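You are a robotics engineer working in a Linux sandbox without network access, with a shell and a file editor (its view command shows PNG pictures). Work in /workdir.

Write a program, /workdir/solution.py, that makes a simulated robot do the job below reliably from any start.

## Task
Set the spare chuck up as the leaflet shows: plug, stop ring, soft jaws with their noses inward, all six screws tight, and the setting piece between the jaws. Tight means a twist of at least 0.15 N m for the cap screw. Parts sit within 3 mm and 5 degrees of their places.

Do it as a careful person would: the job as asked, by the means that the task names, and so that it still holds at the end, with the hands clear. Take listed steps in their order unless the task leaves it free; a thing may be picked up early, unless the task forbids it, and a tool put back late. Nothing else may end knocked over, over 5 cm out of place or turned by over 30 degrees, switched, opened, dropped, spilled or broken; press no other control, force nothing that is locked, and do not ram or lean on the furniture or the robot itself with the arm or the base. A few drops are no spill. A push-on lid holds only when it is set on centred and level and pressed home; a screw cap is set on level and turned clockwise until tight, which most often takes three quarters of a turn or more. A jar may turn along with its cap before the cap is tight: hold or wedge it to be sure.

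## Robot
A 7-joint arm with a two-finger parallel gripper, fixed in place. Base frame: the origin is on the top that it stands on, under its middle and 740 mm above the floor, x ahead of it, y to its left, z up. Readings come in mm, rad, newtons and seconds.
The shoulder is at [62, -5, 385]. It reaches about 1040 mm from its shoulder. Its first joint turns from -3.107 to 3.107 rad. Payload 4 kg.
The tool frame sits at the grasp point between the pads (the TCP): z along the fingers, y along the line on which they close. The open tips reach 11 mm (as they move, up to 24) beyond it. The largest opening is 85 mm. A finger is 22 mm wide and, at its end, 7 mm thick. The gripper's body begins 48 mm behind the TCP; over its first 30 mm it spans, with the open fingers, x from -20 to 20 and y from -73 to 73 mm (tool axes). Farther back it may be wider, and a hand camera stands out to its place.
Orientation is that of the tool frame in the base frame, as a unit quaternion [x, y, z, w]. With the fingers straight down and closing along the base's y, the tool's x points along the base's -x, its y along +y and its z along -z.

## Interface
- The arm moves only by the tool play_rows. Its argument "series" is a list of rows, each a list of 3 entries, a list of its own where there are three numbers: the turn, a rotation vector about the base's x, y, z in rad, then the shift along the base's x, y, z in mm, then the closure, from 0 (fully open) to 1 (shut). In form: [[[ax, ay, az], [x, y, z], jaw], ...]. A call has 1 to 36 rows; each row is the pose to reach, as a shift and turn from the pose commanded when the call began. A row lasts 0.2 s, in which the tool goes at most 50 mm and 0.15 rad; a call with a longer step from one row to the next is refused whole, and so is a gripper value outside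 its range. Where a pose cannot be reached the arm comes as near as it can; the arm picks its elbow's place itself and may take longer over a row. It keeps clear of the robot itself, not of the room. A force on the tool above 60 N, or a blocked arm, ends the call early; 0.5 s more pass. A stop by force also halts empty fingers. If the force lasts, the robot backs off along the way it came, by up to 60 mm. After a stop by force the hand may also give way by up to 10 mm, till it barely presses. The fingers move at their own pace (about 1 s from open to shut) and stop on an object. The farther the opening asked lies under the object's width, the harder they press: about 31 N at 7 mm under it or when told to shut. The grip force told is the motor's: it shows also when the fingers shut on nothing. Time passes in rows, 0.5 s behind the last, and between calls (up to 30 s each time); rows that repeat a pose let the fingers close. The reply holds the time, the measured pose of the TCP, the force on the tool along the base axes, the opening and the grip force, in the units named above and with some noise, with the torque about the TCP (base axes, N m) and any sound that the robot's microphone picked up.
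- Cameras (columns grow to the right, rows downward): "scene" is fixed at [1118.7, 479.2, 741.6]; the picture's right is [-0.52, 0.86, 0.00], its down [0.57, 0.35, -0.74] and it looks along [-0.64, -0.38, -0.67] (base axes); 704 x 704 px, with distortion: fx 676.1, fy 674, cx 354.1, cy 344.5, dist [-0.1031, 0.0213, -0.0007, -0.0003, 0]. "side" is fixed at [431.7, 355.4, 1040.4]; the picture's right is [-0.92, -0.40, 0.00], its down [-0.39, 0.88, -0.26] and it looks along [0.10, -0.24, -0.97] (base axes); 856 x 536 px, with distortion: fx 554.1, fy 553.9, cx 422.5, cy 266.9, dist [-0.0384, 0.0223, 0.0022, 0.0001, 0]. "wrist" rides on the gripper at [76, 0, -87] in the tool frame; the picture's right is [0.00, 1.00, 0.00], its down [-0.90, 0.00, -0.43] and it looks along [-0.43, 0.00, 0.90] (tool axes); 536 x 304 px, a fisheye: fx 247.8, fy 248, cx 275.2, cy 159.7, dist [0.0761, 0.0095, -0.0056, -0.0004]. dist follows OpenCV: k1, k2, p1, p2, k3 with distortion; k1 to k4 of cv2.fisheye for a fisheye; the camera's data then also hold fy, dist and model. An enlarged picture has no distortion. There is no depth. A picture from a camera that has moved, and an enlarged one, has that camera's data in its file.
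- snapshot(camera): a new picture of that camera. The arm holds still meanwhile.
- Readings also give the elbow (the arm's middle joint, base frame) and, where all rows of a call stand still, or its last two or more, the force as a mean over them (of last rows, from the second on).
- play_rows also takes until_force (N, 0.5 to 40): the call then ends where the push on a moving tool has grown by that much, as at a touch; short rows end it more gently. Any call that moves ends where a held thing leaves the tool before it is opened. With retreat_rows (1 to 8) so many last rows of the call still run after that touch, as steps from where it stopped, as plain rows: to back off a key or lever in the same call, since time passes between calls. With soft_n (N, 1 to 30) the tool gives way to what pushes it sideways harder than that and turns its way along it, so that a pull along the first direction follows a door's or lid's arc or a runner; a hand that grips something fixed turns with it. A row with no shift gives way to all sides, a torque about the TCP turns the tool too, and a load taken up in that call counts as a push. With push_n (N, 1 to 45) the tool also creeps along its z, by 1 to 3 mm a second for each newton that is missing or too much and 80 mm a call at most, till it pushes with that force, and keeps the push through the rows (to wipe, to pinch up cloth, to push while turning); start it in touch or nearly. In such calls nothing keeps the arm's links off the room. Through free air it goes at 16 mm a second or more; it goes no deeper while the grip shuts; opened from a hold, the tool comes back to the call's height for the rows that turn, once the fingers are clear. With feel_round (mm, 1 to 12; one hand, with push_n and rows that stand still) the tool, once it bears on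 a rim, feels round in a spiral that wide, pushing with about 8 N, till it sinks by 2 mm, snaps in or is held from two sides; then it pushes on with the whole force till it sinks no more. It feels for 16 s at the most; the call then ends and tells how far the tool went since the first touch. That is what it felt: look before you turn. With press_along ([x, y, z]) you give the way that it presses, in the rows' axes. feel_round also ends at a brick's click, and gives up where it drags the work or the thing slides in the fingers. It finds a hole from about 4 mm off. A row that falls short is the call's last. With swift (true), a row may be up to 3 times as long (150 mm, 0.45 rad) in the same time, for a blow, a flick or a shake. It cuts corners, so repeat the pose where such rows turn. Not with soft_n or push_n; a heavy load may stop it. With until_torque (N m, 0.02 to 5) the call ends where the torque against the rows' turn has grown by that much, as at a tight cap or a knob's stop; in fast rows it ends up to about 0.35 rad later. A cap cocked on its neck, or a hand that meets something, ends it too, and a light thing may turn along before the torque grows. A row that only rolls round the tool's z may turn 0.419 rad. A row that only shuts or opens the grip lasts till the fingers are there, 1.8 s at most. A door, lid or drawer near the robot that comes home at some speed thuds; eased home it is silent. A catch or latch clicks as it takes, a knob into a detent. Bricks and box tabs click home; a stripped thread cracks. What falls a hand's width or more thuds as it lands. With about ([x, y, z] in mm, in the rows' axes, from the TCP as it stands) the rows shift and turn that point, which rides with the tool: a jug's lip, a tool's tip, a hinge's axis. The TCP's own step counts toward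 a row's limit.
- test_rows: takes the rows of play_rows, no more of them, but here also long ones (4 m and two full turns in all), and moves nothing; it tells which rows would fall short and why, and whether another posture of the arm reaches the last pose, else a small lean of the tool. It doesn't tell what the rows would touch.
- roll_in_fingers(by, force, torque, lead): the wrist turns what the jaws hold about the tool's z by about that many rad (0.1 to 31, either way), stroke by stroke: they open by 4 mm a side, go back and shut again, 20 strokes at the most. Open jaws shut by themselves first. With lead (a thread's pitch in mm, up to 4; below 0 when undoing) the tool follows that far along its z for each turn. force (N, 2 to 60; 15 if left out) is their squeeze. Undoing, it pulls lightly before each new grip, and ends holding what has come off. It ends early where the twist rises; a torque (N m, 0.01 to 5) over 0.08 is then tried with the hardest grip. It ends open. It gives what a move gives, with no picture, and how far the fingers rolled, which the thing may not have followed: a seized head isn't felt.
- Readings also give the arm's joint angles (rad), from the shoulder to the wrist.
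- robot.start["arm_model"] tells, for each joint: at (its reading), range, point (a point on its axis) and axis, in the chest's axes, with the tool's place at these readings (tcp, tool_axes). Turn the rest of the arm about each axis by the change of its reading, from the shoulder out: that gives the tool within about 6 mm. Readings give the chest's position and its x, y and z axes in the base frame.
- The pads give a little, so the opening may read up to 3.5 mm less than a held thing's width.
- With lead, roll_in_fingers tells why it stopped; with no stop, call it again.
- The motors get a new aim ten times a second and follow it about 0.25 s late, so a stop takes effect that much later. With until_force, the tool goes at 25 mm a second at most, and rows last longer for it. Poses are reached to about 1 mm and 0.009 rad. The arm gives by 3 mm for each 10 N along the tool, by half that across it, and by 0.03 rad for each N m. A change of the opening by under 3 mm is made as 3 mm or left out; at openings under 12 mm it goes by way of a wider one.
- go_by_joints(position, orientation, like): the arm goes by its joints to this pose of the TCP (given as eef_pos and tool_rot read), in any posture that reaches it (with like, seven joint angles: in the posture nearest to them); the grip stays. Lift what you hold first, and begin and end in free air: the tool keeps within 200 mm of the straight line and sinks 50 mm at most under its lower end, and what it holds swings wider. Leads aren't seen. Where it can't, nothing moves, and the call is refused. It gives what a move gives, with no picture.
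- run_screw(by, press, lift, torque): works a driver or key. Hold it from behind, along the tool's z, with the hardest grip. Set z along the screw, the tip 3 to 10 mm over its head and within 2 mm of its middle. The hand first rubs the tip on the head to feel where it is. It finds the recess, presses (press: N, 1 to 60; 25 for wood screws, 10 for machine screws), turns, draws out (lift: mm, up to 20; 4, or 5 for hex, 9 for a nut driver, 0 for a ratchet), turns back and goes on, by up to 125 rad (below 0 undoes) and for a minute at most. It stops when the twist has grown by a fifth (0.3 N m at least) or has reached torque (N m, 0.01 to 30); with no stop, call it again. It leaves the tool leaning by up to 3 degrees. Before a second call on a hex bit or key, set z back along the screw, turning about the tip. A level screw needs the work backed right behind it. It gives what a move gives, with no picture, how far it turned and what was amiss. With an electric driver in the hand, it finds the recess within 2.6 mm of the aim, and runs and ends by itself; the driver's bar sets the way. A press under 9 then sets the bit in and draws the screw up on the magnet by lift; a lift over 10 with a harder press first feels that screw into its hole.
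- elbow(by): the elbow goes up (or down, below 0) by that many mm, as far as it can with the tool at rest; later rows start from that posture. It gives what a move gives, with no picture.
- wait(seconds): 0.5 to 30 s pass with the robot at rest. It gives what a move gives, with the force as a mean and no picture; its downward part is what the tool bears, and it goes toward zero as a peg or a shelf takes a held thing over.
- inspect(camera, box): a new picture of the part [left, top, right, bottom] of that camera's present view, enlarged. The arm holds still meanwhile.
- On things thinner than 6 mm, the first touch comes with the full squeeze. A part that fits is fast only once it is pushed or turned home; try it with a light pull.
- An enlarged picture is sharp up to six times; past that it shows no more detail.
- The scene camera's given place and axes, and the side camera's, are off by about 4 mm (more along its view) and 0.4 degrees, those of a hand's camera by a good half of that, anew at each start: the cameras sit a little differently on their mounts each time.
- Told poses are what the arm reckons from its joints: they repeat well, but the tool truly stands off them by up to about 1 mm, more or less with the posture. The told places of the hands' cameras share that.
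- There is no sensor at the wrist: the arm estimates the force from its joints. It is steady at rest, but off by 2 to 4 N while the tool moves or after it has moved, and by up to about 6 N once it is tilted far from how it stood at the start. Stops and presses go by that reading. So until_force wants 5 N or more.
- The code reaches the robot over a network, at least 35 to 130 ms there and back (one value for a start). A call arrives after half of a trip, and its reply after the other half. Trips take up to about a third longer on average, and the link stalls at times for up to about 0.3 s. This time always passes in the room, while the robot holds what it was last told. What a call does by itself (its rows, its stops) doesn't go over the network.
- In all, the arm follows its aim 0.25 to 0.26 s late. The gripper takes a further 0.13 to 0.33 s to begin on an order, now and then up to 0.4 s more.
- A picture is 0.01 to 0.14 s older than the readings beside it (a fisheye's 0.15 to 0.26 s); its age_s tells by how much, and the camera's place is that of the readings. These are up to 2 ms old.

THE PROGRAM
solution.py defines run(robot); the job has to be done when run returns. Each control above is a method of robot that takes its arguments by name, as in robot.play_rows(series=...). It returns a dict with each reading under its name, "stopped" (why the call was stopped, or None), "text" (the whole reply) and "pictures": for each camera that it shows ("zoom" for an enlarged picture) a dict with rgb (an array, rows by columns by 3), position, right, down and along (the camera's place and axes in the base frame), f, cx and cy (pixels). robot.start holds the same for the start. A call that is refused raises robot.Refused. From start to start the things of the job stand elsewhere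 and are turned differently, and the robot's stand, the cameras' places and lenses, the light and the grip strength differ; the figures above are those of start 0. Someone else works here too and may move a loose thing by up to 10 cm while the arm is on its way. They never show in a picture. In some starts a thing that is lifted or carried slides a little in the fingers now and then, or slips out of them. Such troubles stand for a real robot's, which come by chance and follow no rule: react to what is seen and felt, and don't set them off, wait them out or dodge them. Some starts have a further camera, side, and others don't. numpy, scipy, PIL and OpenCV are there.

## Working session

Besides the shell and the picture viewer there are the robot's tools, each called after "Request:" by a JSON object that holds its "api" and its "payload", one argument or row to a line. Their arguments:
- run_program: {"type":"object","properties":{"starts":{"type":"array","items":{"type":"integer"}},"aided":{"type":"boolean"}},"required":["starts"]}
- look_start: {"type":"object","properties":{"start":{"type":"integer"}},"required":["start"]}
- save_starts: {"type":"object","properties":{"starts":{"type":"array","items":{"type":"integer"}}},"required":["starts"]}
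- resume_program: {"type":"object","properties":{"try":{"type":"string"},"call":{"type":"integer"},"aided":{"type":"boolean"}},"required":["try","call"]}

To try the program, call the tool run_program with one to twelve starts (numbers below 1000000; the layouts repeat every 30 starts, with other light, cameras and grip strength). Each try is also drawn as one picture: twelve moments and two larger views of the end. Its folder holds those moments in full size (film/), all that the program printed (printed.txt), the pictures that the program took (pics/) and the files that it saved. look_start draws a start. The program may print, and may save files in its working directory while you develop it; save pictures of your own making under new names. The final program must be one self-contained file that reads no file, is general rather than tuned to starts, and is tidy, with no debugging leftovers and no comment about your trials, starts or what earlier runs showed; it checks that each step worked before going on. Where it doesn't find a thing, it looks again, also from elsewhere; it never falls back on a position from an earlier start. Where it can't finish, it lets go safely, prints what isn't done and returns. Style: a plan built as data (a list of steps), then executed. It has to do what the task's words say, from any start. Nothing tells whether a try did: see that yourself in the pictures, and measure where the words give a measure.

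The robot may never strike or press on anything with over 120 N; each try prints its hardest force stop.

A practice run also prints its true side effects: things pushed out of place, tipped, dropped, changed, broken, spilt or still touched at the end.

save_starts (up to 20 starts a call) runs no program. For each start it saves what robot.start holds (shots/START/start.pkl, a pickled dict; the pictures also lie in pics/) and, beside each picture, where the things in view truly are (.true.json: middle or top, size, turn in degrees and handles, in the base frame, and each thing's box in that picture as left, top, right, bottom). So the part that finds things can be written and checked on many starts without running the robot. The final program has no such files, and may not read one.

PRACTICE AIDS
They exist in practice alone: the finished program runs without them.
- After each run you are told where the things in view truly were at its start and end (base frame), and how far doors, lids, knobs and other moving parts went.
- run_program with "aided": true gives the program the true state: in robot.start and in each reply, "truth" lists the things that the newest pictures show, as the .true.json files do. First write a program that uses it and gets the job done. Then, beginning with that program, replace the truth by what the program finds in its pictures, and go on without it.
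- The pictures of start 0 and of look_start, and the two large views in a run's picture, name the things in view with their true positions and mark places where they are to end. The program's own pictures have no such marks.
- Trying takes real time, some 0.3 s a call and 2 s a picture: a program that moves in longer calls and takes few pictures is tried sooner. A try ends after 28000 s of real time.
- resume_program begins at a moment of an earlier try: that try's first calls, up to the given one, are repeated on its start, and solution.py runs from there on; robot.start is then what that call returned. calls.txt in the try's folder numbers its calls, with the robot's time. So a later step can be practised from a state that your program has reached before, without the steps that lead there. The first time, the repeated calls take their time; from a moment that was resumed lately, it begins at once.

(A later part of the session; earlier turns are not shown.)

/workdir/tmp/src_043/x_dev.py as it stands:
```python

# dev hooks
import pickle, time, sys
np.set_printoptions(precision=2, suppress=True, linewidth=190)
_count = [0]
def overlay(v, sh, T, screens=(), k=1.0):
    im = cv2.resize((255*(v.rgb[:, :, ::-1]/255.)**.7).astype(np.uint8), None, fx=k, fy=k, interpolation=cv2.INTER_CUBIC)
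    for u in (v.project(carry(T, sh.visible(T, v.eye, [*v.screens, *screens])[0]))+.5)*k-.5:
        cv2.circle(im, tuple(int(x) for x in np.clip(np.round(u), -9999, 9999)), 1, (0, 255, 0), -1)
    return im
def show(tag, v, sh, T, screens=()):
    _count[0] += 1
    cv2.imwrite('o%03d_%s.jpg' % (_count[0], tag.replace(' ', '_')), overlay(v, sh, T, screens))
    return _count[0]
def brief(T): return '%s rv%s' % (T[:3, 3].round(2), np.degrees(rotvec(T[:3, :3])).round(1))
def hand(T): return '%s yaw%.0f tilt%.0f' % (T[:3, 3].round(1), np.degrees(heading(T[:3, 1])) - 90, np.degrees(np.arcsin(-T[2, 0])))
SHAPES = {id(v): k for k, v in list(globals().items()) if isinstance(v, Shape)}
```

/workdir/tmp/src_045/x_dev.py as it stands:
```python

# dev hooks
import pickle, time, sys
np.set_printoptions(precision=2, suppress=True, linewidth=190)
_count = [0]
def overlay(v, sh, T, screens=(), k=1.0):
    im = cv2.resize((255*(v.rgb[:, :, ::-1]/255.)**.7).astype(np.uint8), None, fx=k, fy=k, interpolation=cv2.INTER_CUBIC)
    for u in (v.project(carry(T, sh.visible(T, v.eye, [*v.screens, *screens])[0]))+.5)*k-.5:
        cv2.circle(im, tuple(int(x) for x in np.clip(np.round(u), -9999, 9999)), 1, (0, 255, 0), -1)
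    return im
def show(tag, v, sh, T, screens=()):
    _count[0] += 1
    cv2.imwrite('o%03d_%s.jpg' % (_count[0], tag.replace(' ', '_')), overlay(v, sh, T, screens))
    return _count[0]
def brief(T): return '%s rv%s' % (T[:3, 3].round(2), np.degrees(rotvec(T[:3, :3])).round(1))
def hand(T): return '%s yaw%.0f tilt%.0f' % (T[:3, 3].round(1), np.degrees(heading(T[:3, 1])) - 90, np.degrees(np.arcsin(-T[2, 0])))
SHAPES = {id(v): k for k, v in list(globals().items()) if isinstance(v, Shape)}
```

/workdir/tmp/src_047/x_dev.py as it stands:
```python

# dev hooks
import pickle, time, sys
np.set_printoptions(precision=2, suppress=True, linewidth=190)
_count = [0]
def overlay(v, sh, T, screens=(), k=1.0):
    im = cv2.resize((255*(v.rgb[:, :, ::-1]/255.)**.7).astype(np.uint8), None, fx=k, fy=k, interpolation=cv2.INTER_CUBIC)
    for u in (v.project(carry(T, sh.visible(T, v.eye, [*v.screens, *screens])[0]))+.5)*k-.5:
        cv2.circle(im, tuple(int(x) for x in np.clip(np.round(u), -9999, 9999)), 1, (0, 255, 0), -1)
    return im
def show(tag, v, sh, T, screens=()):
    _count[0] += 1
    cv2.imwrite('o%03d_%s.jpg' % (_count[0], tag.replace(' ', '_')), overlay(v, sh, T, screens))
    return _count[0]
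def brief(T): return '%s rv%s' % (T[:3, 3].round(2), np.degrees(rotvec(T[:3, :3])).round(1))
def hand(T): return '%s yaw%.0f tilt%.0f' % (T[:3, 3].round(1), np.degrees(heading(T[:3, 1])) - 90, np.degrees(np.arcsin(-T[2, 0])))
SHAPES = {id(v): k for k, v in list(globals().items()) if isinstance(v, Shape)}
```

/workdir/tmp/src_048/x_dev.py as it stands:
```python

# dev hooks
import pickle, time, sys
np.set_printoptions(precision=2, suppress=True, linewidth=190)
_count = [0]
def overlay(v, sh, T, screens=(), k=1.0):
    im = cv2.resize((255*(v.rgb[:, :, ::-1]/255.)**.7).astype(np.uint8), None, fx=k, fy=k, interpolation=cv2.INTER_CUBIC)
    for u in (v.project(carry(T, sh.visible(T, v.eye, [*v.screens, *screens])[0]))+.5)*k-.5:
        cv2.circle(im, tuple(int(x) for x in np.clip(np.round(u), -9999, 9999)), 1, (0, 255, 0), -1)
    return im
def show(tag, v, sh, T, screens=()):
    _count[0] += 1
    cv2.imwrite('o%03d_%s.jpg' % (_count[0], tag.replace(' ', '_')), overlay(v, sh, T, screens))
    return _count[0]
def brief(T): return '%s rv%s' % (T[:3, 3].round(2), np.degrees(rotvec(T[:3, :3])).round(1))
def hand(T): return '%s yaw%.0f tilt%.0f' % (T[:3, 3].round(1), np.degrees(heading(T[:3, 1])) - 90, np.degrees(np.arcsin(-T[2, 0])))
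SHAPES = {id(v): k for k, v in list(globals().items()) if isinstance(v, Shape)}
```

```bash
cd /workdir && cat src/h_job.py
```

```text
# ---------------------------------------------------------------- the job

HEAD_LOOSE, HEAD_TIGHT = 111.3, 105.7              # heights of a screw's head, dropped in and tight
SOCKET, PITCH = 4.4, 1.25
PASSING_HEIGHT = 130.0                             # of the key's tip, as it crosses the screws
STROKE = 246.5 * DEG                               # four flats of the socket and the key's play in it
PROOF = 36 * DEG                                   # a tight screw stops the key again within this turn
SUNK = 1.7                                         # a tip that stops less than this over the socket's floor is in it
PHASES = np.array([0, 10, 20, 30, -10, -20]) * DEG
NUDGES = 0.9 * np.array([X, Y, -X, -Y])
TIGHTENING_TORQUE = 0.4
SLACK = 5 * DEG                                    # a turn back that stays within the key's play in the socket
MOST_SLIDE = 9.0                                   # a key that has slid further in the fingers is taken anew


class Job(Handler):
    """The steps of the plan."""

    def __init__(self, robot):
        super().__init__(robot)
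        self.chuck = None
        self.asides = itertools.cycle((0, 0.3, -0.3))
        self.key_sighted = False
        self.floors = {}                           # the heights of the sockets' floors, as last felt

    def wide_views(self):
        """The newest pictures of the fixed cameras."""
        return [self.arm.view(self.arm.cameras[camera], camera) for camera in self.arm.corrections]

    def look_again(self):
        """Draws the hand back to another place and takes new pictures with the fixed cameras."""
        arm = self.arm
        self.withdraw(330)
        bearing = heading(self.home[:3, 3] - arm.linkage.shoulder) + next(self.asides)
        self.travel(pose(arm.linkage.shoulder + 340 * towards(bearing) + 90 * Z, hand_axes(bearing + np.pi)))
        arm.renew_pictures()
        if self.chuck is not None:
            self.correct_cameras()

    def spot(self, stance):
        """The pose of a fixture, from the wide picture that shows it best."""
        fixed = self.bench.fixed
        found = [seen for view in self.wide_views() for seen in sightings(view, stance, self.bench.frame[:3, 3], 600, fixed)
                 if seen.score > 0.2 and clearance(carry(seen.pose, [stance.shape.middle]), fixed) > 10]
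        if not found:
            raise Trouble(f"the {stance.name} is not in sight")
        return max(found, key=lambda seen: seen.score).pose

    def find_bench(self):
        """Tells from the chuck's plate and the leaflet behind it how the bench lies."""
        bench, views = self.bench, self.wide_views()
        bench.fixed = bench.fixed[:len(ROBOT_STAND)]
        pairs = [[pin_down(view, stance, footing(CHUCK_BODY, seen.pose), 10) for stance in (WHOLE_CHUCK, BASE_PLATE)]
                 for view in views for seen in sightings(view, CHUCK_BODY, np.zeros(3), 1000, bench.fixed)[:3]]
        chuck, plate = max(pairs, key=lambda pair: pair[0].quality + pair[1].quality, default=[Fit(None, 0.0)] * 2)
        if chuck.quality + plate.quality < 1:
            raise Trouble("the chuck is not in sight")
        middle = chuck.pose[:3, 3] * (1, 1, 0)
        leaflet = best_fit(find_leaflet(view, middle) for view in views)
        if leaflet.quality < 0.25:
            raise Trouble("the leaflet is not in sight")
        front = max((*plate.pose[:3, :2].T, *-plate.pose[:3, :2].T), key=lambda way: way @ (middle - carry(leaflet.pose, 100 * Y)))
        bench.frame = level(*middle, heading(front) - np.pi / 2)
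        bench.margins = [LEAFLET.at(leaflet.pose)]
        bench.fixed += [LEAFLET.at(leaflet.pose @ pose(LEAFLET_DOUBT * Y)), *(body.at(bench.frame) for body in BACKDROP)]

    def measure_chuck(self):
        """Finds the chuck, then measures it and the place of the hand's camera from four sides."""
        arm, bench = self.arm, self.bench
        self.find_bench()
        foot, views, places = bench.frame, [], []
        for bearing in sorted((-60, -140, -220, -300), reverse=arm.joints[6] > 0):
            self.travel(pose(foot[:3, 3] + 175 * Z, hand_axes(heading(foot[:3, 3] - arm.linkage.shoulder) + bearing * DEG)))
            views.append(arm.look(foot[:3, 3] + 75 * Z, 100))
            if not places:
                foot = footing(CHUCK_BODY, pin_down(views[0], CHUCK_BODY, foot, 36).pose)
            places.append(pin_down(views[-1], WHOLE_CHUCK, foot, 14, turning=not places).pose)
            foot = footing(WHOLE_CHUCK, places[0])
        chuck, mount, quality = calibrate(views, places, arm.mount)
        if quality < 0.55:
            raise Trouble("the chuck could not be measured")
        self.chuck, arm.mount, bench.frame[:2, 3] = chuck, mount, chuck[:2, 3]
        bench.fixed += CHUCK.bodies(chuck) + PLATE.bodies(bench.frame)[:1]
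        self.correct_cameras()

    def correct_cameras(self):
        """Sets the places of the fixed cameras right by the measured chuck."""
        for camera, view in zip(self.arm.corrections, self.wide_views()):
            fit = pin_down(view, WHOLE_CHUCK, footing(WHOLE_CHUCK, self.chuck), 28, turning=False)
            if fit.quality > FAIR_FIT:
                self.arm.corrections[camera] += (self.chuck - fit.pose)[:3, 3]

    def measure_holder(self, stance, content, holes, *margins):
        """Measures the screw block or the key's stand from close by, and notes what should stand in its holes."""
        def contents(place):
            return [Sighting(content, place @ level(*hole, 0) @ content.rest, 0.9) for hole in holes]

        bench, rough = self.bench, self.spot(stance)
        self.overlook(rough[:3, 3] + 20 * Z, 280)
        screens = [body for seen in contents(rough) for body in content.shape.bodies(seen.pose)]
        fit = pin_down(self.close_look(Sighting(stance, rough, 1)), stance, rough, 14, screens)
        if fit.quality < 0.4:
            raise Trouble(f"the {stance.name} could not be measured")
        standing = contents(fit.pose)
        bench.fixed += stance.shape.bodies(fit.pose)
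        bench.margins += [margin.at(fit.pose) for margin in margins]
        bench.in_holes += standing
        bench.loose += standing

    def find_parts(self):
        for view in self.wide_views():
            self.bench.scan(view, AS_LAID_OUT)

    def count_parts(self, name, count):
        """Looks from above, for as long as fewer such things are known than the job takes."""
        for point in self.lookouts(name):
            if len(self.bench.known(name)) < count:
                self.search(name, point, 340)
        if len(self.bench.known(name)) < count:
            raise NotFound(f"a {name} is missing")

    def fit_part(self, seat):
        seat = self.fetch(seat.stance.name, seat._replace(place=self.chuck @ seat.place))
        self.confirm(seat, self.set_down(seat))

    def start_afresh(self):
        """Puts aside a thing that would not go in, so that its place can be searched for what is in the way."""
        if self.load:
            place = self.held[:3, 3]
            self.put_aside()
            self.astray = place

    @property
    def key_seat(self):
        place = next(hole.pose for hole in self.bench.in_holes if hole.stance is KEY_IN_STAND)
        return Seat(KEY_IN_STAND, place, 1, 34, 0, 17)

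    def key_at(self, tip, yaw):
        """The tool's pose that holds the key upright with its tip there."""
        return level(*tip, yaw) @ self.load.hold.tool

    def stow_key(self, seat):
        """Puts the key in its stand, to be taken anew."""
        self.key_sighted = False
        self.bench.note(Sighting(KEY_IN_STAND, self.set_down(seat), 2))

    def take_key(self):
        """Gets the key into the fingers from its stand, unless it is there, and makes sure where its tip is."""
        while not self.load or self.load.stance is not KEY_IN_STAND:
            self.key_sighted = False
            seat = self.fetch("key", self.key_seat._replace(turns=24))
            if self.load.stance is not KEY_IN_STAND:
                self.stow_key(seat)
        if not self.key_sighted:
            self.sight_key()
            self.key_sighted, self.tried = True, []

    def sight_key(self):
        """Measures how the key lies in the fingers: from the side, half a turn apart, so that the camera's errors cancel."""
        arm, here, bodies = self.arm, self.held[:3, 3], self.bench.bodies()
        eye = camera_pose(arm.cameras["scene"])[:3, 3]

        def poses(tip, aside):
            yaw = heading(eye - tip) + np.pi / 2 + aside * DEG
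            return sorted((self.key_at(tip, yaw + half) for half in (0, np.pi)), key=lambda tool: gap(tool, arm.aim)[1])

        for tip in (np.array([*here[:2], terrain(circle(here, 20)[0], bodies).max() + 18]), carry(self.chuck, 135 * Z)):
            aside = cheapest((0, 25, -25), lambda aside: abs(aside) / 6, lambda aside: sum(strain(arm.linkage, tool) for tool in poses(tip, aside)))
            measured = []
            for tool in poses(tip, aside) if aside is not None else ():
                self.travel(tool)
                view = arm.look(carry(self.held, 55 * Z), 75, "scene")
                view.screens = hand_screens(arm.opening, arm.tool)
                fit = fit_in_fingers(view, KEY, self.held, arm.tool)
                if fit.quality > 0.35:
                    measured.append(inverse(fit.pose) @ arm.tool)
            if len(measured) == 2:
                self.correct_hold(between(*measured, 0.5))
                return
        raise Trouble("the key cannot be made out in the fingers")

    def lower_key(self, point, yaw, passing, hover, depth):
        """Brings the key's tip over a point, at least at a passing height, and gives how far over the point it touches."""
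        arm = self.arm
        passing = max(passing, self.held[2, 3])
        lifted, over = shifted(arm.aim, (passing - self.held[2, 3]) * Z), self.key_at((*point[:2], passing), yaw)
        self.expect_free(arm.move(lifted, lifted, over, self.key_at(point + hover * Z, yaw), rests=1))
        touched = arm.feel_to(self.key_at(point - depth * Z, yaw), force=6, speed=15)
        self.check_grip()
        if not touched:
            raise Trouble("the key's tip meets nothing")
        return self.held[2, 3] - point[2]

    def touch_off(self, ledge, yaw):
        """Measures how far the key stands out of the fingers, by a touch on the chuck's face."""
        further = self.lower_key(ledge, yaw, PASSING_HEIGHT, 22, 12)
        self.expect_free(self.arm.move(shifted(self.arm.aim, (PASSING_HEIGHT - FACE) * Z)))
        if further > 14:
            raise Trouble("the key has shifted in the fingers")
        self.correct_hold(level(0, 0, further) @ self.load.hold.tool)

    def tap(self, floor, yaw):
        """Lowers the key into a socket with its floor there; gives how far over that the tip was stopped."""
        passing = max(floor[2] + SOCKET, JAW_TOP) + 3
        return self.lower_key(floor, yaw, passing, passing - floor[2], 5)

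    def engage(self, floor, yaw, ledge, in_step):
        """Taps until the key sinks into the socket; gives the place of its tip and its yaw there."""
        height = self.tap(floor, yaw) if in_step else np.inf
        if height < SUNK:
            return floor + height * Z, yaw
        for phases in (PHASES, PHASES + 5 * DEG) * 3:
            self.touch_off(ledge, yaw)
            heights = []
            for nudge, phase in [*((0, phase) for phase in phases), *((nudge, 0) for nudge in NUDGES)]:
                heights.append(self.tap(floor + nudge, yaw + phase))
                if heights[-1] < SUNK:
                    return floor + nudge + heights[-1] * Z, yaw + phase
                if heights[-1] > SOCKET + 1.6:
                    break
            else:
                nudged = heights[-len(NUDGES):]
                if np.ptp(nudged) > 0.8:
                    floor = floor + 0.7 * NUDGES[np.argmin(nudged)]
                else:
                    self.sight_key()
                    self.bring(self.key_at((*ledge[:2], PASSING_HEIGHT), yaw))
        raise Trouble("the key does not find the socket")

    def turn_key(self, floor, yaw, start, end, step):
        """Turns the key in the socket from one angle towards another; gives the angle reached and whether the twist rose."""
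        def at(turn):
            return self.key_at(floor - PITCH * turn / (2 * np.pi) * Z, yaw - turn)

        turns = np.linspace(start, end, 1 + round((end - start) / step))[1:]
        stopped = self.arm.play([at(turn) for turn in turns], until_torque=TIGHTENING_TORQUE)
        self.check_grip()
        if stopped:
            end = (yaw - heading(self.held[:3, 0]) + 0.5) % (2 * np.pi) - 0.5 - SLACK
            self.expect_free(self.arm.move(at(end), rests=1))
        return end, bool(stopped)

    def drive(self, spot, ledge):
        """Turns a screw in, stroke by stroke, until it is tight or the key has slid too far; tells whether it is tight.

        It is tight when the twist rises twice running with its head down on the jaw.
        """
        arm, in_step, self.key_sighted = self.arm, False, False
        floor = carry(self.chuck, (*spot, self.floors.get(spot, HEAD_LOOSE - SOCKET)))
        yaw = heading(floor - arm.linkage.shoulder) + np.pi - heading(-self.load.hold.tool[:3, 0]) + 100 * DEG
        self.bring(self.key_at((*ledge[:2], PASSING_HEIGHT), yaw))
        for stroke in range(14):
            floor, yaw = self.engage(floor, yaw, ledge, in_step)
            if stroke > 3 and floor[2] > JAW_TOP - 1.2:
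                break
            turn, stiff = self.turn_key(floor, yaw, 0, STROKE, 8.2 * DEG)
            in_step = not stiff
            if stiff:
                turn, stiff = self.turn_key(floor, yaw, turn, turn + PROOF, 4 * DEG)
            floor[2] = self.floors[spot] = floor[2] - PITCH * turn / (2 * np.pi)
            tight = stiff and floor[2] < HEAD_TIGHT - SOCKET + 1.2
            if tight or (self.load.hold.tool - holds(KEY_IN_STAND)[0].tool)[2, 3] > MOST_SLIDE:
                self.expect_free(arm.move(shifted(arm.aim, 28 * Z), speed=60))
                self.key_sighted = True
                return tight
            back = [self.key_at(floor + (SOCKET + 3) * Z, yaw - left) for left in np.arange(0, turn, 8.2 * DEG)[::-1]]
            self.expect_free(arm.play([shifted(arm.aim, (SOCKET + 3) * Z)] * 2 + back))
        raise Trouble("the screw does not get tight")

    def tighten(self, spot, ledge):
        for _ in range(8):
            self.take_key()
            if self.drive(spot, carry(self.chuck, ledge)):
                return
            self.stow_key(self.key_seat._replace(turns=24))
        raise Trouble("the key keeps sliding in the fingers")

    def return_key(self):
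        self.take_key()
        self.key_sighted = False
        fits = best_variant(self.arm.linkage, self.key_seat, self.load.hold, self.bench.obstacles()) is not None
        seat = self.key_seat if fits else self.key_seat._replace(turns=2)
        self.confirm(seat, self.set_down(seat))

    def withdraw(self, height=200):
        clear = self.raised(self.arm.aim, height)
        self.travel(self.home if clear is None else clear)

    def let_go(self):
        """Lowers what the fingers hold until it touches, and opens them."""
        arm, (stance, hold) = self.arm, self.load
        with contextlib.suppress(Trouble):
            arm.feel_to(shifted(arm.aim, -carry(self.held, stance.shape.corners)[:, 2].min() * Z))
        self.load = None
        arm.grip(hold.opening)

    def give_up(self):
        """Puts down what the fingers hold, in the best way that works, and takes the hand clear."""
        with contextlib.suppress(*SETBACKS):
            if self.load and self.load.stance is KEY_IN_STAND:
                self.set_down(self.key_seat._replace(turns=2))
        for release in (self.put_aside, self.let_go):
            with contextlib.suppress(*SETBACKS):
                if self.load:
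                    release()
        with contextlib.suppress(*SETBACKS):
            self.withdraw()


PIECE_UP, RING_UP, JAW_UP, PLUG_UP = AS_LAID_OUT
JAW_PLACES = [level(0, 0, 0, third) @ level(JAW_RADIUS, 0, MASTER_TOP) for third in THIRDS]
SCREW_SPOTS = [(tuple(carry(place, (x, 0, 0))[:2]), 44 * towards(third + np.pi / 3) + FACE * Z)
               for place, third in zip(JAW_PLACES, THIRDS) for x in JAW_HOLES]

# A step that does not work is tried again, after its `remedy` if it has one.
Step = namedtuple("Step", "what action arguments remedy", defaults=[(), None])
PLAN = [
    Step("measure the chuck", Job.measure_chuck, [], Job.look_again),
    Step("measure the screw block", Job.measure_holder, [SCREW_BLOCK, SCREW_IN_BLOCK, BLOCK_HOLES, BLOCK_MARGIN], Job.look_again),
    Step("measure the key's stand", Job.measure_holder, [STAND, KEY_IN_STAND, [(0, 0)]], Job.look_again),
    Step("find the parts", Job.find_parts),
    *[Step(f"make sure of the {name}", Job.count_parts, [name, count])
      for name, count in (("plug", 1), ("stop ring", 1), ("soft jaw", 3), ("setting piece", 1))],
    Step("put the plug in the bore", Job.fit_part, [Seat(PLUG_UP, level(0, 0, 54), 24, 16, 0, 2.5)], Job.start_afresh),
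    Step("put the stop ring on the plug", Job.fit_part, [Seat(RING_UP, level(0, 0, FACE), 24, 14, 5, 2.5)], Job.start_afresh),
    *[Step(f"set soft jaw {number}, nose inward", Job.fit_part, [Seat(JAW_UP, place, 1, 3, 0, 1.7)], Job.start_afresh)
      for number, place in enumerate(JAW_PLACES, 1)],
    *[Step(f"put in screw {number}", Job.fit_part, [Seat(SCREW_IN_BLOCK, level(*spot, HEAD_LOOSE - 33), 24, 29, 7, 3)], Job.start_afresh)
      for number, (spot, _) in enumerate(SCREW_SPOTS, 1)],
    Step("take the key", Job.take_key),
    *[Step(f"tighten screw {number}", Job.tighten, spots) for number, spots in enumerate(SCREW_SPOTS, 1)],
    Step("put the key back in its stand", Job.return_key),
    Step("put the setting piece between the jaws", Job.fit_part, [Seat(PIECE_UP, level(0, 0, 86), 24, 21, 0, 2.5)], Job.start_afresh),
    Step("take the hand clear", Job.withdraw),
]
TRIES, FULL_SEARCHES = 10, 3                       # the most for one step


def carry_out(job, step):
    """Tries a step until it works; tells whether it did."""
    searches = 0
    for attempt in range(TRIES):
        try:
            if attempt and step.remedy:
                step.remedy(job)
            step.action(job, *step.arguments)
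            return True
        except SETBACKS as setback:
            print(f"Trying to {step.what}: {setback}.")
            searches += isinstance(setback, NotFound)
            if searches == FULL_SEARCHES:
                break
    return False


def run(robot):
    job = Job(robot)
    for index, step in enumerate(PLAN):
        if not carry_out(job, step):
            job.give_up()
            print("Not done:", "; ".join(left.what for left in PLAN[index:]))
            return
    print("The chuck is set up.")
```

```bash
cd /workdir && cat build.sh && ./build.sh final && wc -l solution.py && python -m pyflakes solution.py 2>&1 | head; grep -nE "open\(|pickle|truth|imwrite|\.save|hooks|DEV|start[0-9]|aided|os\.|sys\." solution.py | head; sed -n 1,60p solution.py; grep -n "print(" solution.py; cp solution.py tmp/final_v1.py
```

```text
#!/bin/bash
# usage: build.sh dev ["SKIP=(...)"] | final
cd /workdir
case $1 in
 dev) (cat src/[a-w]_*.py src/x_dev.py; echo "$2"; cat hooks.py $3) > solution.py;;
 final) cat src/[a-w]_*.py > solution.py;;
esac
python3 -m py_compile solution.py && wc -l solution.py
2205 solution.py
2205 solution.py
python3.13: No module named pyflakes
"""Sets up the spare chuck: plug, stop ring, soft jaws, six tight screws and the setting piece.

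Lengths are in mm and angles in rad. A pose is a 4 x 4 matrix, in the base frame unless it says otherwise.
"""
import contextlib
import functools
import itertools
from collections import namedtuple

import cv2
import numpy as np
from scipy.optimize import least_squares, linprog
from scipy.spatial import ConvexHull
from scipy.spatial.transform import Rotation

X, Y, Z = np.eye(3)
DEG = np.pi / 180


class Trouble(Exception):
    """A step did not work."""


class Slip(Trouble):
    """The fingers lost what they held."""


class NotFound(Trouble):
    """The whole bench was searched in vain."""


SETBACKS = (Trouble, ArithmeticError, ValueError)  # a fit that runs astray is one too


# ---------------------------------------------------------------- geometry

def rot(vector):
    return Rotation.from_rotvec(vector).as_matrix()


def rotvec(matrix):
    return Rotation.from_matrix(matrix).as_rotvec()


def pose(place=(0, 0, 0), axes=np.eye(3)):
    result = np.eye(4)
    result[:3, :3], result[:3, 3] = axes, place
    return result


def level(x, y, z, yaw=0.0):
    return pose((x, y, z), rot(yaw * Z))


def inverse(frame):
    return pose(-frame[:3, :3].T @ frame[:3, 3], frame[:3, :3].T)


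def carry(frame, points):
    return np.asarray(points, float) @ frame[:3, :3].T + frame[:3, 3]
2191:            print(f"Trying to {step.what}: {setback}.")
2203:            print("Not done:", "; ".join(left.what for left in PLAN[index:]))
2205:    print("The chuck is set up.")
```

Request:
{"api": "run_program", "payload": {
  "starts": [1020,1051,1082,1113,1144,1176,1208,1240,1272,1305,1337,1379]
}}

```text
start 1020: the program ran to its end; ended at 1867 s after 799 calls; force stops 0; side effects: none; picture: runs/049_start1020/film.png
truly, at the start (base frame, mm): bore plug middle [823.0, 75.0, 15.0], turned 31.0 degrees; stop ring middle [865.0, -51.0, 8.0], turned -35.0 degrees; setting piece middle [207.0, 50.0, 20.0], turned -21.0 degrees; soft jaw middle [718.0, 111.0, 14.0], turned -165.0 degrees; soft jaw middle [754.0, 25.0, 14.0], turned 96.0 degrees; soft jaw middle [708.0, -164.0, 14.0], turned 11.0 degrees; cap screw middle [337.0, 133.0, 23.0], turned 0.0 degrees; cap screw middle [305.0, 133.0, 23.0], turned 0.0 degrees; cap screw middle [273.0, 133.0, 23.0], turned 0.0 degrees; cap screw middle [337.0, 97.0, 23.0], turned 0.0 degrees; cap screw middle [305.0, 97.0, 23.0], turned 0.0 degrees; cap screw middle [273.0, 97.0, 23.0], turned 0.0 degrees
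truly, at the end (base frame, mm): bore plug middle [520.0, -10.0, 69.0], turned 30.0 degrees; stop ring middle [520.0, -10.0, 78.0], turned -57.0 degrees; setting piece middle [520.0, -10.0, 106.0], turned -10.0 degrees; soft jaw middle [470.0, 19.0, 93.0], turned 150.0 degrees; soft jaw middle [520.0, -68.0, 93.0], turned -90.0 degrees; soft jaw middle [570.0, 19.0, 93.0], turned 30.0 degrees; cap screw middle [520.0, -84.0, 89.0], turned 94.0 degrees; cap screw middle [456.0, 27.0, 89.0], turned -173.0 degrees; cap screw middle [584.0, 27.0, 89.0], turned -171.0 degrees; cap screw middle [520.0, -56.0, 89.0], turned -172.0 degrees; cap screw middle [480.0, 13.0, 89.0], turned -170.0 degrees; cap screw middle [560.0, 13.0, 89.0], turned 177.0 degrees; t-handle hex key middle [319.0, -50.0, 64.0], turned -180.0 degrees; leaflet middle [410.0, -316.0, 133.0], turned -176.0 degrees
Trying to set soft jaw 1, nose inward: the soft jaw slipped out of the fingers.
Trying to put in screw 1: the screw slipped out of the fingers.
Trying to put in screw 6: the screw slipped out of the fingers.
Trying to put in screw 6: the screw slipped out of the fingers.
The chuck is set up.

start 1051: the program ran to its end; ended at 1338 s after 528 calls; force stops 0; side effects: none; picture: runs/049_start1051/film.png
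truly, at the start (base frame, mm): bore plug middle [873.0, 65.0, 15.0], turned -63.0 degrees; stop ring middle [784.0, -107.0, 8.0], turned -15.0 degrees; setting piece middle [206.0, -95.0, 20.0], turned -38.0 degrees; soft jaw middle [719.0, 101.0, 14.0], turned 28.0 degrees; soft jaw middle [676.0, 10.0, 14.0], turned 166.0 degrees; soft jaw middle [702.0, -116.0, 14.0], turned -5.0 degrees; cap screw middle [337.0, 133.0, 23.0], turned 0.0 degrees; cap screw middle [305.0, 133.0, 23.0], turned 0.0 degrees; cap screw middle [273.0, 133.0, 23.0], turned 0.0 degrees; cap screw middle [337.0, 97.0, 23.0], turned 0.0 degrees; cap screw middle [305.0, 97.0, 23.0], turned 0.0 degrees; cap screw middle [273.0, 97.0, 23.0], turned 0.0 degrees; t-handle hex key middle [320.0, -50.0, 64.0], turned 180.0 degrees
truly, at the end (base frame, mm): bore plug middle [520.0, -10.0, 69.0], turned 134.0 degrees; stop ring middle [520.0, -10.0, 78.0], turned -43.0 degrees; setting piece middle [520.0, -10.0, 106.0], turned 0.0 degrees; soft jaw middle [470.0, 19.0, 93.0], turned 150.0 degrees; soft jaw middle [520.0, -68.0, 93.0], turned -90.0 degrees; soft jaw middle [570.0, 19.0, 93.0], turned 30.0 degrees; cap screw middle [520.0, -84.0, 89.0], turned 166.0 degrees; cap screw middle [456.0, 27.0, 89.0], turned -166.0 degrees; cap screw middle [584.0, 27.0, 89.0], turned -174.0 degrees; cap screw middle [520.0, -56.0, 89.0], turned -167.0 degrees; cap screw middle [480.0, 13.0, 89.0], turned -161.0 degrees; cap screw middle [560.0, 13.0, 89.0], turned 166.0 degrees; t-handle hex key middle [320.0, -50.0, 64.0], turned -179.0 degrees; leaflet middle [562.0, -273.0, 133.0], turned -175.0 degrees
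The chuck is set up.

start 1082: the program ran to its end; ended at 1334 s after 535 calls; force stops 0; side effects: none; picture: runs/049_start1082/film.png
truly, at the start (base frame, mm): bore plug middle [559.0, 652.0, 15.0], turned 72.0 degrees; stop ring middle [667.0, 495.0, 8.0], turned 16.0 degrees; setting piece middle [194.0, 60.0, 20.0], turned 26.0 degrees; soft jaw middle [444.0, 521.0, 14.0], turned 68.0 degrees; soft jaw middle [541.0, 516.0, 14.0], turned -134.0 degrees; soft jaw middle [592.0, 386.0, 14.0], turned -31.0 degrees; cap screw middle [180.0, 297.0, 23.0], turned 45.0 degrees; cap screw middle [157.0, 274.0, 23.0], turned 45.0 degrees; cap screw middle [134.0, 252.0, 23.0], turned 45.0 degrees; cap screw middle [205.0, 271.0, 23.0], turned 45.0 degrees; cap screw middle [182.0, 249.0, 23.0], turned 45.0 degrees; cap screw middle [160.0, 226.0, 23.0], turned 45.0 degrees; leaflet middle [636.0, 169.0, 133.0], turned -139.0 degrees; t-handle hex key middle [297.0, 155.0, 64.0], turned -135.0 degrees; jaw blank carton middle [329.0, -244.0, 42.0], turned -140.0 degrees
truly, at the end (base frame, mm): bore plug middle [410.0, 325.0, 69.0], turned -126.0 degrees; stop ring middle [410.0, 325.0, 78.0], turned -102.0 degrees; setting piece middle [410.0, 325.0, 106.0], turned 85.0 degrees; soft jaw middle [425.0, 381.0, 93.0], turned 75.0 degrees; soft jaw middle [354.0, 310.0, 93.0], turned -165.0 degrees; soft jaw middle [451.0, 284.0, 93.0], turned -45.0 degrees; cap screw middle [463.0, 273.0, 89.0], turned -136.0 degrees; cap screw middle [339.0, 306.0, 89.0], turned -117.0 degrees; cap screw middle [429.0, 397.0, 89.0], turned -127.0 degrees; cap screw middle [443.0, 293.0, 89.0], turned -119.0 degrees; cap screw middle [366.0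, 313.0, 89.0], turned -119.0 degrees; cap screw middle [422.0, 370.0, 89.0], turned -140.0 degrees; t-handle hex key middle [298.0, 156.0, 64.0], turned -135.0 degrees; leaflet middle [636.0, 169.0, 133.0], turned -139.0 degrees
The chuck is set up.

start 1113: the program ran to its end; ended at 1511 s after 604 calls; force stops 0; side effects: none; picture: runs/049_start1113/film.png
truly, at the start (base frame, mm): bore plug middle [208.0, -250.0, 15.0], turned 175.0 degrees; stop ring middle [175.0, -19.0, 8.0], turned 30.0 degrees; setting piece middle [840.0, -76.0, 20.0], turned 154.0 degrees; soft jaw middle [283.0, -213.0, 14.0], turned 179.0 degrees; soft jaw middle [366.0, -248.0, 14.0], turned 18.0 degrees; soft jaw middle [322.0, 7.0, 14.0], turned -150.0 degrees; cap screw middle [663.0, -233.0, 23.0], turned 180.0 degrees; cap screw middle [695.0, -233.0, 23.0], turned 180.0 degrees; cap screw middle [727.0, -233.0, 23.0], turned 180.0 degrees; cap screw middle [663.0, -197.0, 23.0], turned 180.0 degrees; cap screw middle [695.0, -197.0, 23.0], turned 180.0 degrees; cap screw middle [727.0, -197.0, 23.0], turned 180.0 degrees; leaflet middle [518.0, 160.0, 133.0], turned -4.0 degrees; t-handle hex key middle [680.0, -50.0, 64.0], turned 0.0 degrees
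truly, at the end (base frame, mm): bore plug middle [481.0, -90.0, 69.0], turned -159.0 degrees; stop ring middle [481.0, -90.0, 78.0], turned 10.0 degrees; setting piece middle [480.0, -90.0, 106.0], turned -169.0 degrees; soft jaw middle [480.0, -32.0, 93.0], turned 90.0 degrees; soft jaw middle [530.0, -119.0, 93.0], turned -30.0 degrees; soft jaw middle [430.0, -119.0, 93.0], turned -150.0 degrees; cap screw middle [440.0, -113.0, 89.0], turned 8.0 degrees; cap screw middle [520.0, -113.0, 89.0], turned -2.0 degrees; cap screw middle [480.0, -44.0, 89.0], turned 19.0 degrees; cap screw middle [416.0, -127.0, 89.0], turned -170.0 degrees; cap screw middle [544.0, -127.0, 89.0], turned 18.0 degrees; cap screw middle [480.0, -16.0, 89.0], turned 5.0 degrees; t-handle hex key middle [679.0, -50.0, 64.0], turned 0.0 degrees; leaflet middle [518.0, 160.0, 133.0], turned -4.0 degrees
Trying to set soft jaw 2, nose inward: the soft jaw slipped out of the fingers.
Trying to put in screw 2: the screw slipped out of the fingers.
The chuck is set up.

start 1144: the program ran to its end; ended at 1615 s after 660 calls; force stops 0; side effects: none; picture: runs/049_start1144/film.png
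truly, at the start (base frame, mm): bore plug middle [848.0, 88.0, 15.0], turned 81.0 degrees; stop ring middle [817.0, -142.0, 8.0], turned 3.0 degrees; setting piece middle [196.0, -76.0, 20.0], turned -13.0 degrees; soft jaw middle [768.0, 146.0, 14.0], turned -45.0 degrees; soft jaw middle [689.0, 128.0, 14.0], turned 176.0 degrees; soft jaw middle [703.0, -71.0, 14.0], turned -20.0 degrees; cap screw middle [337.0, 133.0, 23.0], turned 0.0 degrees; cap screw middle [305.0, 133.0, 23.0], turned 0.0 degrees; cap screw middle [273.0, 133.0, 23.0], turned 0.0 degrees; cap screw middle [337.0, 97.0, 23.0], turned 0.0 degrees; cap screw middle [305.0, 97.0, 23.0], turned 0.0 degrees; cap screw middle [273.0, 97.0, 23.0], turned 0.0 degrees
truly, at the end (base frame, mm): bore plug middle [520.0, -10.0, 69.0], turned -122.0 degrees; stop ring middle [520.0, -10.0, 78.0], turned -15.0 degrees; setting piece middle [520.0, -10.0, 106.0], turned 128.0 degrees; soft jaw middle [570.0, 19.0, 93.0], turned 30.0 degrees; soft jaw middle [470.0, 19.0, 93.0], turned 150.0 degrees; soft jaw middle [520.0, -68.0, 93.0], turned -90.0 degrees; cap screw middle [520.0, -84.0, 89.0], turned 173.0 degrees; cap screw middle [456.0, 27.0, 89.0], turned -170.0 degrees; cap screw middle [584.0, 27.0, 89.0], turned -171.0 degrees; cap screw middle [520.0, -56.0, 89.0], turned -166.0 degrees; cap screw middle [480.0, 13.0, 89.0], turned 179.0 degrees; cap screw middle [560.0, 13.0, 89.0], turned 175.0 degrees; t-handle hex key middle [321.0, -50.0, 64.0], turned 179.0 degrees; leaflet middle [390.0, -299.0, 133.0], turned -178.0 degrees
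Trying to set soft jaw 1, nose inward: the soft jaw slipped out of the fingers.
Trying to put the setting piece between the jaws: the setting piece slipped out of the fingers.
The chuck is set up.

start 1176: the program ran to its end; ended at 1357 s after 542 calls; force stops 0; side effects: none; picture: runs/049_start1176/film.png
truly, at the start (base frame, mm): bore plug middle [866.0, 82.0, 15.0], turned -11.0 degrees; stop ring middle [836.0, -82.0, 8.0], turned 117.0 degrees; setting piece middle [163.0, -102.0, 20.0], turned -23.0 degrees; soft jaw middle [586.0, 170.0, 14.0], turned -11.0 degrees; soft jaw middle [736.0, 106.0, 14.0], turned -180.0 degrees; soft jaw middle [739.0, -24.0, 14.0], turned 30.0 degrees; cap screw middle [337.0, 133.0, 23.0], turned 0.0 degrees; cap screw middle [305.0, 133.0, 23.0], turned 0.0 degrees; cap screw middle [273.0, 133.0, 23.0], turned 0.0 degrees; cap screw middle [337.0, 97.0, 23.0], turned 0.0 degrees; cap screw middle [305.0, 97.0, 23.0], turned 0.0 degrees; cap screw middle [273.0, 97.0, 23.0], turned 0.0 degrees; t-handle hex key middle [320.0, -50.0, 64.0], turned 180.0 degrees; leaflet middle [443.0, -256.0, 133.0], turned 167.0 degrees
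truly, at the end (base frame, mm): bore plug middle [520.0, -10.0, 69.0], turned -11.0 degrees; stop ring middle [520.0, -10.0, 78.0], turned 82.0 degrees; setting piece middle [520.0, -10.0, 106.0], turned 24.0 degrees; soft jaw middle [520.0, -68.0, 93.0], turned -91.0 degrees; soft jaw middle [470.0, 19.0, 93.0], turned 150.0 degrees; soft jaw middle [570.0, 19.0, 93.0], turned 30.0 degrees; cap screw middle [520.0, -84.0, 89.0], turned -176.0 degrees; cap screw middle [456.0, 27.0, 89.0], turned -162.0 degrees; cap screw middle [584.0, 27.0, 89.0], turned 180.0 degrees; cap screw middle [520.0, -56.0, 89.0], turned -159.0 degrees; cap screw middle [480.0, 13.0, 89.0], turned -169.0 degrees; cap screw middle [560.0, 13.0, 89.0], turned 175.0 degrees; t-handle hex key middle [320.0, -50.0, 64.0], turned 179.0 degrees; leaflet middle [443.0, -256.0, 133.0], turned 167.0 degrees
The chuck is set up.

start 1208: the program ran to its end; ended at 2381 s after 887 calls; force stops 0; side effects: jaw screw on the floor; picture: runs/049_start1208/film.png
truly, at the start (base frame, mm): bore plug middle [856.0, 107.0, 15.0], turned 5.0 degrees; stop ring middle [826.0, -80.0, 8.0], turned 25.0 degrees; setting piece middle [164.0, 54.0, 20.0], turned 1.0 degrees; soft jaw middle [611.0, 130.0, 14.0], turned -20.0 degrees; soft jaw middle [742.0, 71.0, 14.0], turned -166.0 degrees; soft jaw middle [695.0, -87.0, 14.0], turned -40.0 degrees; cap screw middle [426.0, 173.0, 5.0], turned 19.0 degrees; cap screw middle [305.0, 133.0, 23.0], turned 0.0 degrees; cap screw middle [273.0, 133.0, 23.0], turned 0.0 degrees; cap screw middle [337.0, 97.0, 23.0], turned 0.0 degrees; cap screw middle [305.0, 97.0, 23.0], turned 0.0 degrees; cap screw middle [273.0, 97.0, 23.0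], turned 0.0 degrees; leaflet middle [539.0, -321.0, 133.0], turned -178.0 degrees; t-handle hex key middle [320.0, -50.0, 64.0], turned 180.0 degrees
truly, at the end (base frame, mm): bore plug middle [520.0, -10.0, 69.0], turned 4.0 degrees; stop ring middle [520.0, -10.0, 78.0], turned 7.0 degrees; setting piece middle [164.0, 54.0, 20.0], turned 1.0 degrees; soft jaw middle [570.0, 19.0, 93.0], turned 30.0 degrees; soft jaw middle [520.0, -68.0, 93.0], turned -90.0 degrees; soft jaw middle [470.0, 19.0, 93.0], turned 150.0 degrees; cap screw middle [560.0, 13.0, 95.0], turned 164.0 degrees; cap screw middle [456.0, 27.0, 95.0], turned 6.0 degrees; cap screw middle [584.0, 27.0, 95.0], turned -18.0 degrees; cap screw middle [520.0, -56.0, 95.0], turned -6.0 degrees; cap screw middle [480.0, 13.0, 95.0], turned 0.0 degrees; cap screw middle [581.0, 1069.0, -735.0], turned -57.0 degrees; chuck grease box middle [970.0, -370.0, 28.0], turned -176.0 degrees; leaflet middle [539.0, -321.0, 133.0], turned -178.0 degrees
Trying to set soft jaw 1, nose inward: the soft jaw slipped out of the fingers.
Trying to put in screw 1: the screw slipped out of the fingers.
Trying to put in screw 1: the screw slipped out of the fingers.
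Trying to put in screw 6: no screw was found that the hand can take.
Trying to put in screw 6: no screw was found that the hand can take.
Trying to put in screw 6: no screw was found that the hand can take.
Not done: put in screw 6; take the key; tighten screw 1; tighten screw 2; tighten screw 3; tighten screw 4; tighten screw 5; tighten screw 6; put the key back in its stand; put the setting piece between the jaws; take the hand clear

start 1240: the simulator could not run this start; take another

start 1272: the program ran to its end; ended at 1722 s after 769 calls; force stops 0; side effects: none; picture: runs/049_start1272/film.png
truly, at the start (base frame, mm): bore plug middle [540.0, 594.0, 15.0], turned 11.0 degrees; stop ring middle [711.0, 468.0, 8.0], turned 42.0 degrees; setting piece middle [207.0, 57.0, 20.0], turned 84.0 degrees; soft jaw middle [405.0, 606.0, 14.0], turned 48.0 degrees; soft jaw middle [412.0, 498.0, 14.0], turned 179.0 degrees; soft jaw middle [534.0, 483.0, 14.0], turned 61.0 degrees; cap screw middle [180.0, 297.0, 23.0], turned 45.0 degrees; cap screw middle [157.0, 274.0, 23.0], turned 45.0 degrees; cap screw middle [134.0, 252.0, 23.0], turned 45.0 degrees; cap screw middle [205.0, 271.0, 23.0], turned 45.0 degrees; cap screw middle [182.0, 249.0, 23.0], turned 45.0 degrees; cap screw middle [160.0, 226.0, 23.0], turned 45.0 degrees
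truly, at the end (base frame, mm): bore plug middle [410.0, 325.0, 69.0], turned -5.0 degrees; stop ring middle [411.0, 326.0, 78.0], turned 19.0 degrees; setting piece middle [410.0, 325.0, 106.0], turned 144.0 degrees; soft jaw middle [354.0, 310.0, 93.0], turned -165.0 degrees; soft jaw middle [425.0, 381.0, 93.0], turned 75.0 degrees; soft jaw middle [451.0, 284.0, 93.0], turned -45.0 degrees; cap screw middle [463.0, 273.0, 89.0], turned -124.0 degrees; cap screw middle [339.0, 306.0, 89.0], turned -127.0 degrees; cap screw middle [429.0, 397.0, 89.0], turned -127.0 degrees; cap screw middle [443.0, 293.0, 89.0], turned -143.0 degrees; cap screw middle [366.0, 313.0, 89.0], turned -127.0 degrees; cap screw middle [422.0, 370.0, 89.0], turned -138.0 degrees; t-handle hex key middle [297.0, 156.0, 64.0], turned -135.0 degrees; leaflet middle [549.0, 70.0, 133.0], turned -152.0 degrees
Trying to set soft jaw 3, nose inward: the soft jaw slipped out of the fingers.
Trying to set soft jaw 3, nose inward: the soft jaw slipped out of the fingers.
Trying to put in screw 6: the screw slipped out of the fingers.
The chuck is set up.

start 1305: the program ran to its end; ended at 1371 s after 519 calls; force stops 0; side effects: none; picture: runs/049_start1305/film.png
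truly, at the start (base frame, mm): bore plug middle [565.0, 663.0, 15.0], turned 143.0 degrees; stop ring middle [706.0, 450.0, 8.0], turned 86.0 degrees; setting piece middle [255.0, 56.0, 20.0], turned 75.0 degrees; soft jaw middle [438.0, 576.0, 14.0], turned -109.0 degrees; soft jaw middle [541.0, 396.0, 14.0], turned 135.0 degrees; soft jaw middle [648.0, 363.0, 14.0], turned -69.0 degrees; cap screw middle [180.0, 297.0, 23.0], turned 45.0 degrees; cap screw middle [157.0, 274.0, 23.0], turned 45.0 degrees; cap screw middle [134.0, 252.0, 23.0], turned 45.0 degrees; cap screw middle [205.0, 272.0, 23.0], turned 45.0 degrees; cap screw middle [182.0, 249.0, 23.0], turned 45.0 degrees; cap screw middle [160.0, 226.0, 23.0], turned 45.0 degrees; t-handle hex key middle [297.0, 156.0, 64.0], turned -135.0 degrees
truly, at the end (base frame, mm): bore plug middle [410.0, 325.0, 69.0], turned -37.0 degrees; stop ring middle [410.0, 326.0, 78.0], turned -73.0 degrees; setting piece middle [410.0, 325.0, 106.0], turned 118.0 degrees; soft jaw middle [425.0, 381.0, 93.0], turned 75.0 degrees; soft jaw middle [451.0, 284.0, 93.0], turned -45.0 degrees; soft jaw middle [354.0, 310.0, 93.0], turned -165.0 degrees; cap screw middle [462.0, 273.0, 89.0], turned -135.0 degrees; cap screw middle [339.0, 306.0, 89.0], turned -130.0 degrees; cap screw middle [429.0, 397.0, 89.0], turned -128.0 degrees; cap screw middle [443.0, 293.0, 89.0], turned -114.0 degrees; cap screw middle [366.0, 313.0, 89.0], turned -121.0 degrees; cap screw middle [422.0, 370.0, 89.0], turned -138.0 degrees; t-handle hex key middle [296.0, 156.0, 64.0], turned -135.0 degrees; leaflet middle [625.0, 81.0, 133.0], turned -141.0 degrees
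The chuck is set up.

start 1337: the program ran to its end; ended at 1598 s after 649 calls; force stops 0; side effects: none; picture: runs/049_start1337/film.png
truly, at the start (base frame, mm): bore plug middle [208.0, -277.0, 15.0], turned 126.0 degrees; stop ring middle [161.0, -201.0, 8.0], turned 2.0 degrees; setting piece middle [829.0, -80.0, 20.0], turned 156.0 degrees; soft jaw middle [337.0, -224.0, 14.0], turned -158.0 degrees; soft jaw middle [303.0, -136.0, 14.0], turned -62.0 degrees; soft jaw middle [260.0, 0.0, 14.0], turned 164.0 degrees; cap screw middle [663.0, -233.0, 23.0], turned 180.0 degrees; cap screw middle [695.0, -233.0, 23.0], turned 180.0 degrees; cap screw middle [727.0, -233.0, 23.0], turned 180.0 degrees; cap screw middle [663.0, -197.0, 23.0], turned 180.0 degrees; cap screw middle [695.0, -197.0, 23.0], turned 180.0 degrees; cap screw middle [727.0, -197.0, 23.0], turned 180.0 degrees; t-handle hex key middle [680.0, -50.0, 64.0], turned 0.0 degrees
truly, at the end (base frame, mm): bore plug middle [480.0, -90.0, 69.0], turned 166.0 degrees; stop ring middle [480.0, -90.0, 78.0], turned 15.0 degrees; setting piece middle [480.0, -90.0, 106.0], turned -165.0 degrees; soft jaw middle [530.0, -119.0, 93.0], turned -30.0 degrees; soft jaw middle [430.0, -119.0, 93.0], turned -150.0 degrees; soft jaw middle [480.0, -32.0, 93.0], turned 90.0 degrees; cap screw middle [440.0, -113.0, 89.0], turned 6.0 degrees; cap screw middle [520.0, -113.0, 89.0], turned 7.0 degrees; cap screw middle [480.0, -44.0, 89.0], turned 20.0 degrees; cap screw middle [416.0, -127.0, 89.0], turned 4.0 degrees; cap screw middle [544.0, -127.0, 89.0], turned 11.0 degrees; cap screw middle [480.0, -16.0, 89.0], turned 13.0 degrees; t-handle hex key middle [680.0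, -49.0, 64.0], turned 0.0 degrees; leaflet middle [363.0, 164.0, 133.0], turned -2.0 degrees
The chuck is set up.

start 1379: the program ran to its end; ended at 1294 s after 517 calls; force stops 0; side effects: none; picture: runs/049_start1379/film.png
truly, at the start (base frame, mm): bore plug middle [78.0, -813.0, 15.0], turned -69.0 degrees; stop ring middle [-28.0, -780.0, 8.0], turned -55.0 degrees; setting piece middle [-39.0, -209.0, 20.0], turned -123.0 degrees; soft jaw middle [148.0, -686.0, 14.0], turned -12.0 degrees; soft jaw middle [3.0, -671.0, 14.0], turned 77.0 degrees; soft jaw middle [-88.0, -691.0, 14.0], turned -85.0 degrees; cap screw middle [133.0, -337.0, 23.0], turned -90.0 degrees; cap screw middle [133.0, -305.0, 23.0], turned -90.0 degrees; cap screw middle [133.0, -273.0, 23.0], turned -90.0 degrees; cap screw middle [97.0, -337.0, 23.0], turned -90.0 degrees; cap screw middle [97.0, -305.0, 23.0], turned -90.0 degrees; cap screw middle [97.0, -273.0, 23.0], turned -90.0 degrees; t-handle hex key middle [-50.0, -320.0, 64.0], turned 90.0 degrees; leaflet middle [-329.0, -469.0, 133.0], turned 88.0 degrees
truly, at the end (base frame, mm): bore plug middle [-10.0, -520.0, 69.0], turned 84.0 degrees; stop ring middle [-10.0, -520.0, 78.0], turned 136.0 degrees; setting piece middle [-10.0, -521.0, 106.0], turned -113.0 degrees; soft jaw middle [19.0, -470.0, 93.0], turned 60.0 degrees; soft jaw middle [-68.0, -520.0, 93.0], turned -180.0 degrees; soft jaw middle [19.0, -570.0, 93.0], turned -60.0 degrees; cap screw middle [-84.0, -520.0, 89.0], turned 101.0 degrees; cap screw middle [27.0, -456.0, 89.0], turned 100.0 degrees; cap screw middle [27.0, -584.0, 89.0], turned 103.0 degrees; cap screw middle [-56.0, -520.0, 89.0], turned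 77.0 degrees; cap screw middle [13.0, -480.0, 89.0], turned 100.0 degrees; cap screw middle [13.0, -560.0, 89.0], turned 86.0 degrees; t-handle hex key middle [-49.0, -320.0, 64.0], turned 90.0 degrees; leaflet middle [-329.0, -469.0, 133.0], turned 88.0 degrees
The chuck is set up.
```

```bash
cd /workdir && ls runs/049_start1208 && cat runs/049_start1208/printed.txt && head -c 1500 runs/049_start1208/calls.txt && wc runs/049_start1208/calls.txt && grep -n -i -E "left|thud|sound|slip" runs/049_start1208/calls.txt | cut -c1-300 | head -20
```

```text
calls.txt
film
film.png
pics
printed.txt
solution.py
Trying to set soft jaw 1, nose inward: the soft jaw slipped out of the fingers.
Trying to put in screw 1: the screw slipped out of the fingers.
Trying to put in screw 1: the screw slipped out of the fingers.
Trying to put in screw 6: no screw was found that the hand can take.
Trying to put in screw 6: no screw was found that the hand can take.
Trying to put in screw 6: no screw was found that the hand can take.
Not done: put in screw 6; take the key; tighten screw 1; tighten screw 2; tighten screw 3; tighten screw 4; tighten screw 5; tighten screw 6; put the key back in its stand; put the setting piece between the jaws; take the hand clear
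1 8.0 s go_by_joints
2 9.1 s wait
3 9.1 s inspect
4 14.3 s go_by_joints
5 15.3 s wait
6 15.4 s inspect
7 20.3 s go_by_joints
8 21.3 s wait
9 21.4 s inspect
10 26.2 s go_by_joints
11 27.2 s wait
12 27.3 s inspect
13 32.1 s go_by_joints
14 32.8 s play_rows
15 32.9 s inspect
16 33.0 s inspect
17 38.4 s go_by_joints
18 39.2 s play_rows
19 39.2 s inspect
20 39.3 s inspect
21 58.3 s go_by_joints
22 60.3 s play_rows
23 60.4 s inspect
24 63.8 s play_rows
25 65.2 s play_rows
26 66.5 s play_rows
27 68.3 s play_rows
28 71.2 s go_by_joints
29 73.2 s go_by_joints
30 74.2 s play_rows
31 76.3 s go_by_joints
32 77.3 s play_rows
33 77.3 s inspect
34 79.0 s play_rows
35 81.1 s play_rows
36 82.7 s play_rows
37 84.0 s play_rows
38 84.1 s inspect
39 89.1 s go_by_joints
40 90.6 s play_rows
41 90.7 s inspect
42 93.5 s play_rows
43 95.4 s play_rows
44 96.8 s play_rows
45 98.1 s play_rows
46 101.0 s go_by_joints
47 102.0 s play_rows
48 104.1 s go_by_joints
49 105.1 s play_rows
50 105.1 s inspect
51 106.9 s play_rows
52 108.5 s play_rows
53 109.6 s play_rows
54 110.8 s play_rows
55 110.9 s inspect
56 113.5 s go_by_joints
57 114.7 s play_rows
58 115.8 s play_rows
59 115.9 s inspect
60 118.7 s play_rows
61 120.4 s play_rows
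62 121.6 s play_rows
63 122.7 s wait
64 124.2 s play_rows
65 127.5 s go_by_joints
66 129.4 s play_rows
67 129.5 s inspect
68 131.7 s inspect
69 144.1 s go_by_joints
70 145.6 s play_rows
71 145.7 s inspect
72 149.7 s play_rows
73 151.5 s play_rows
74 152.6 s play_rows
75 153.6 s play_  887  3548 19055 runs/049_start1208/calls.txt
```

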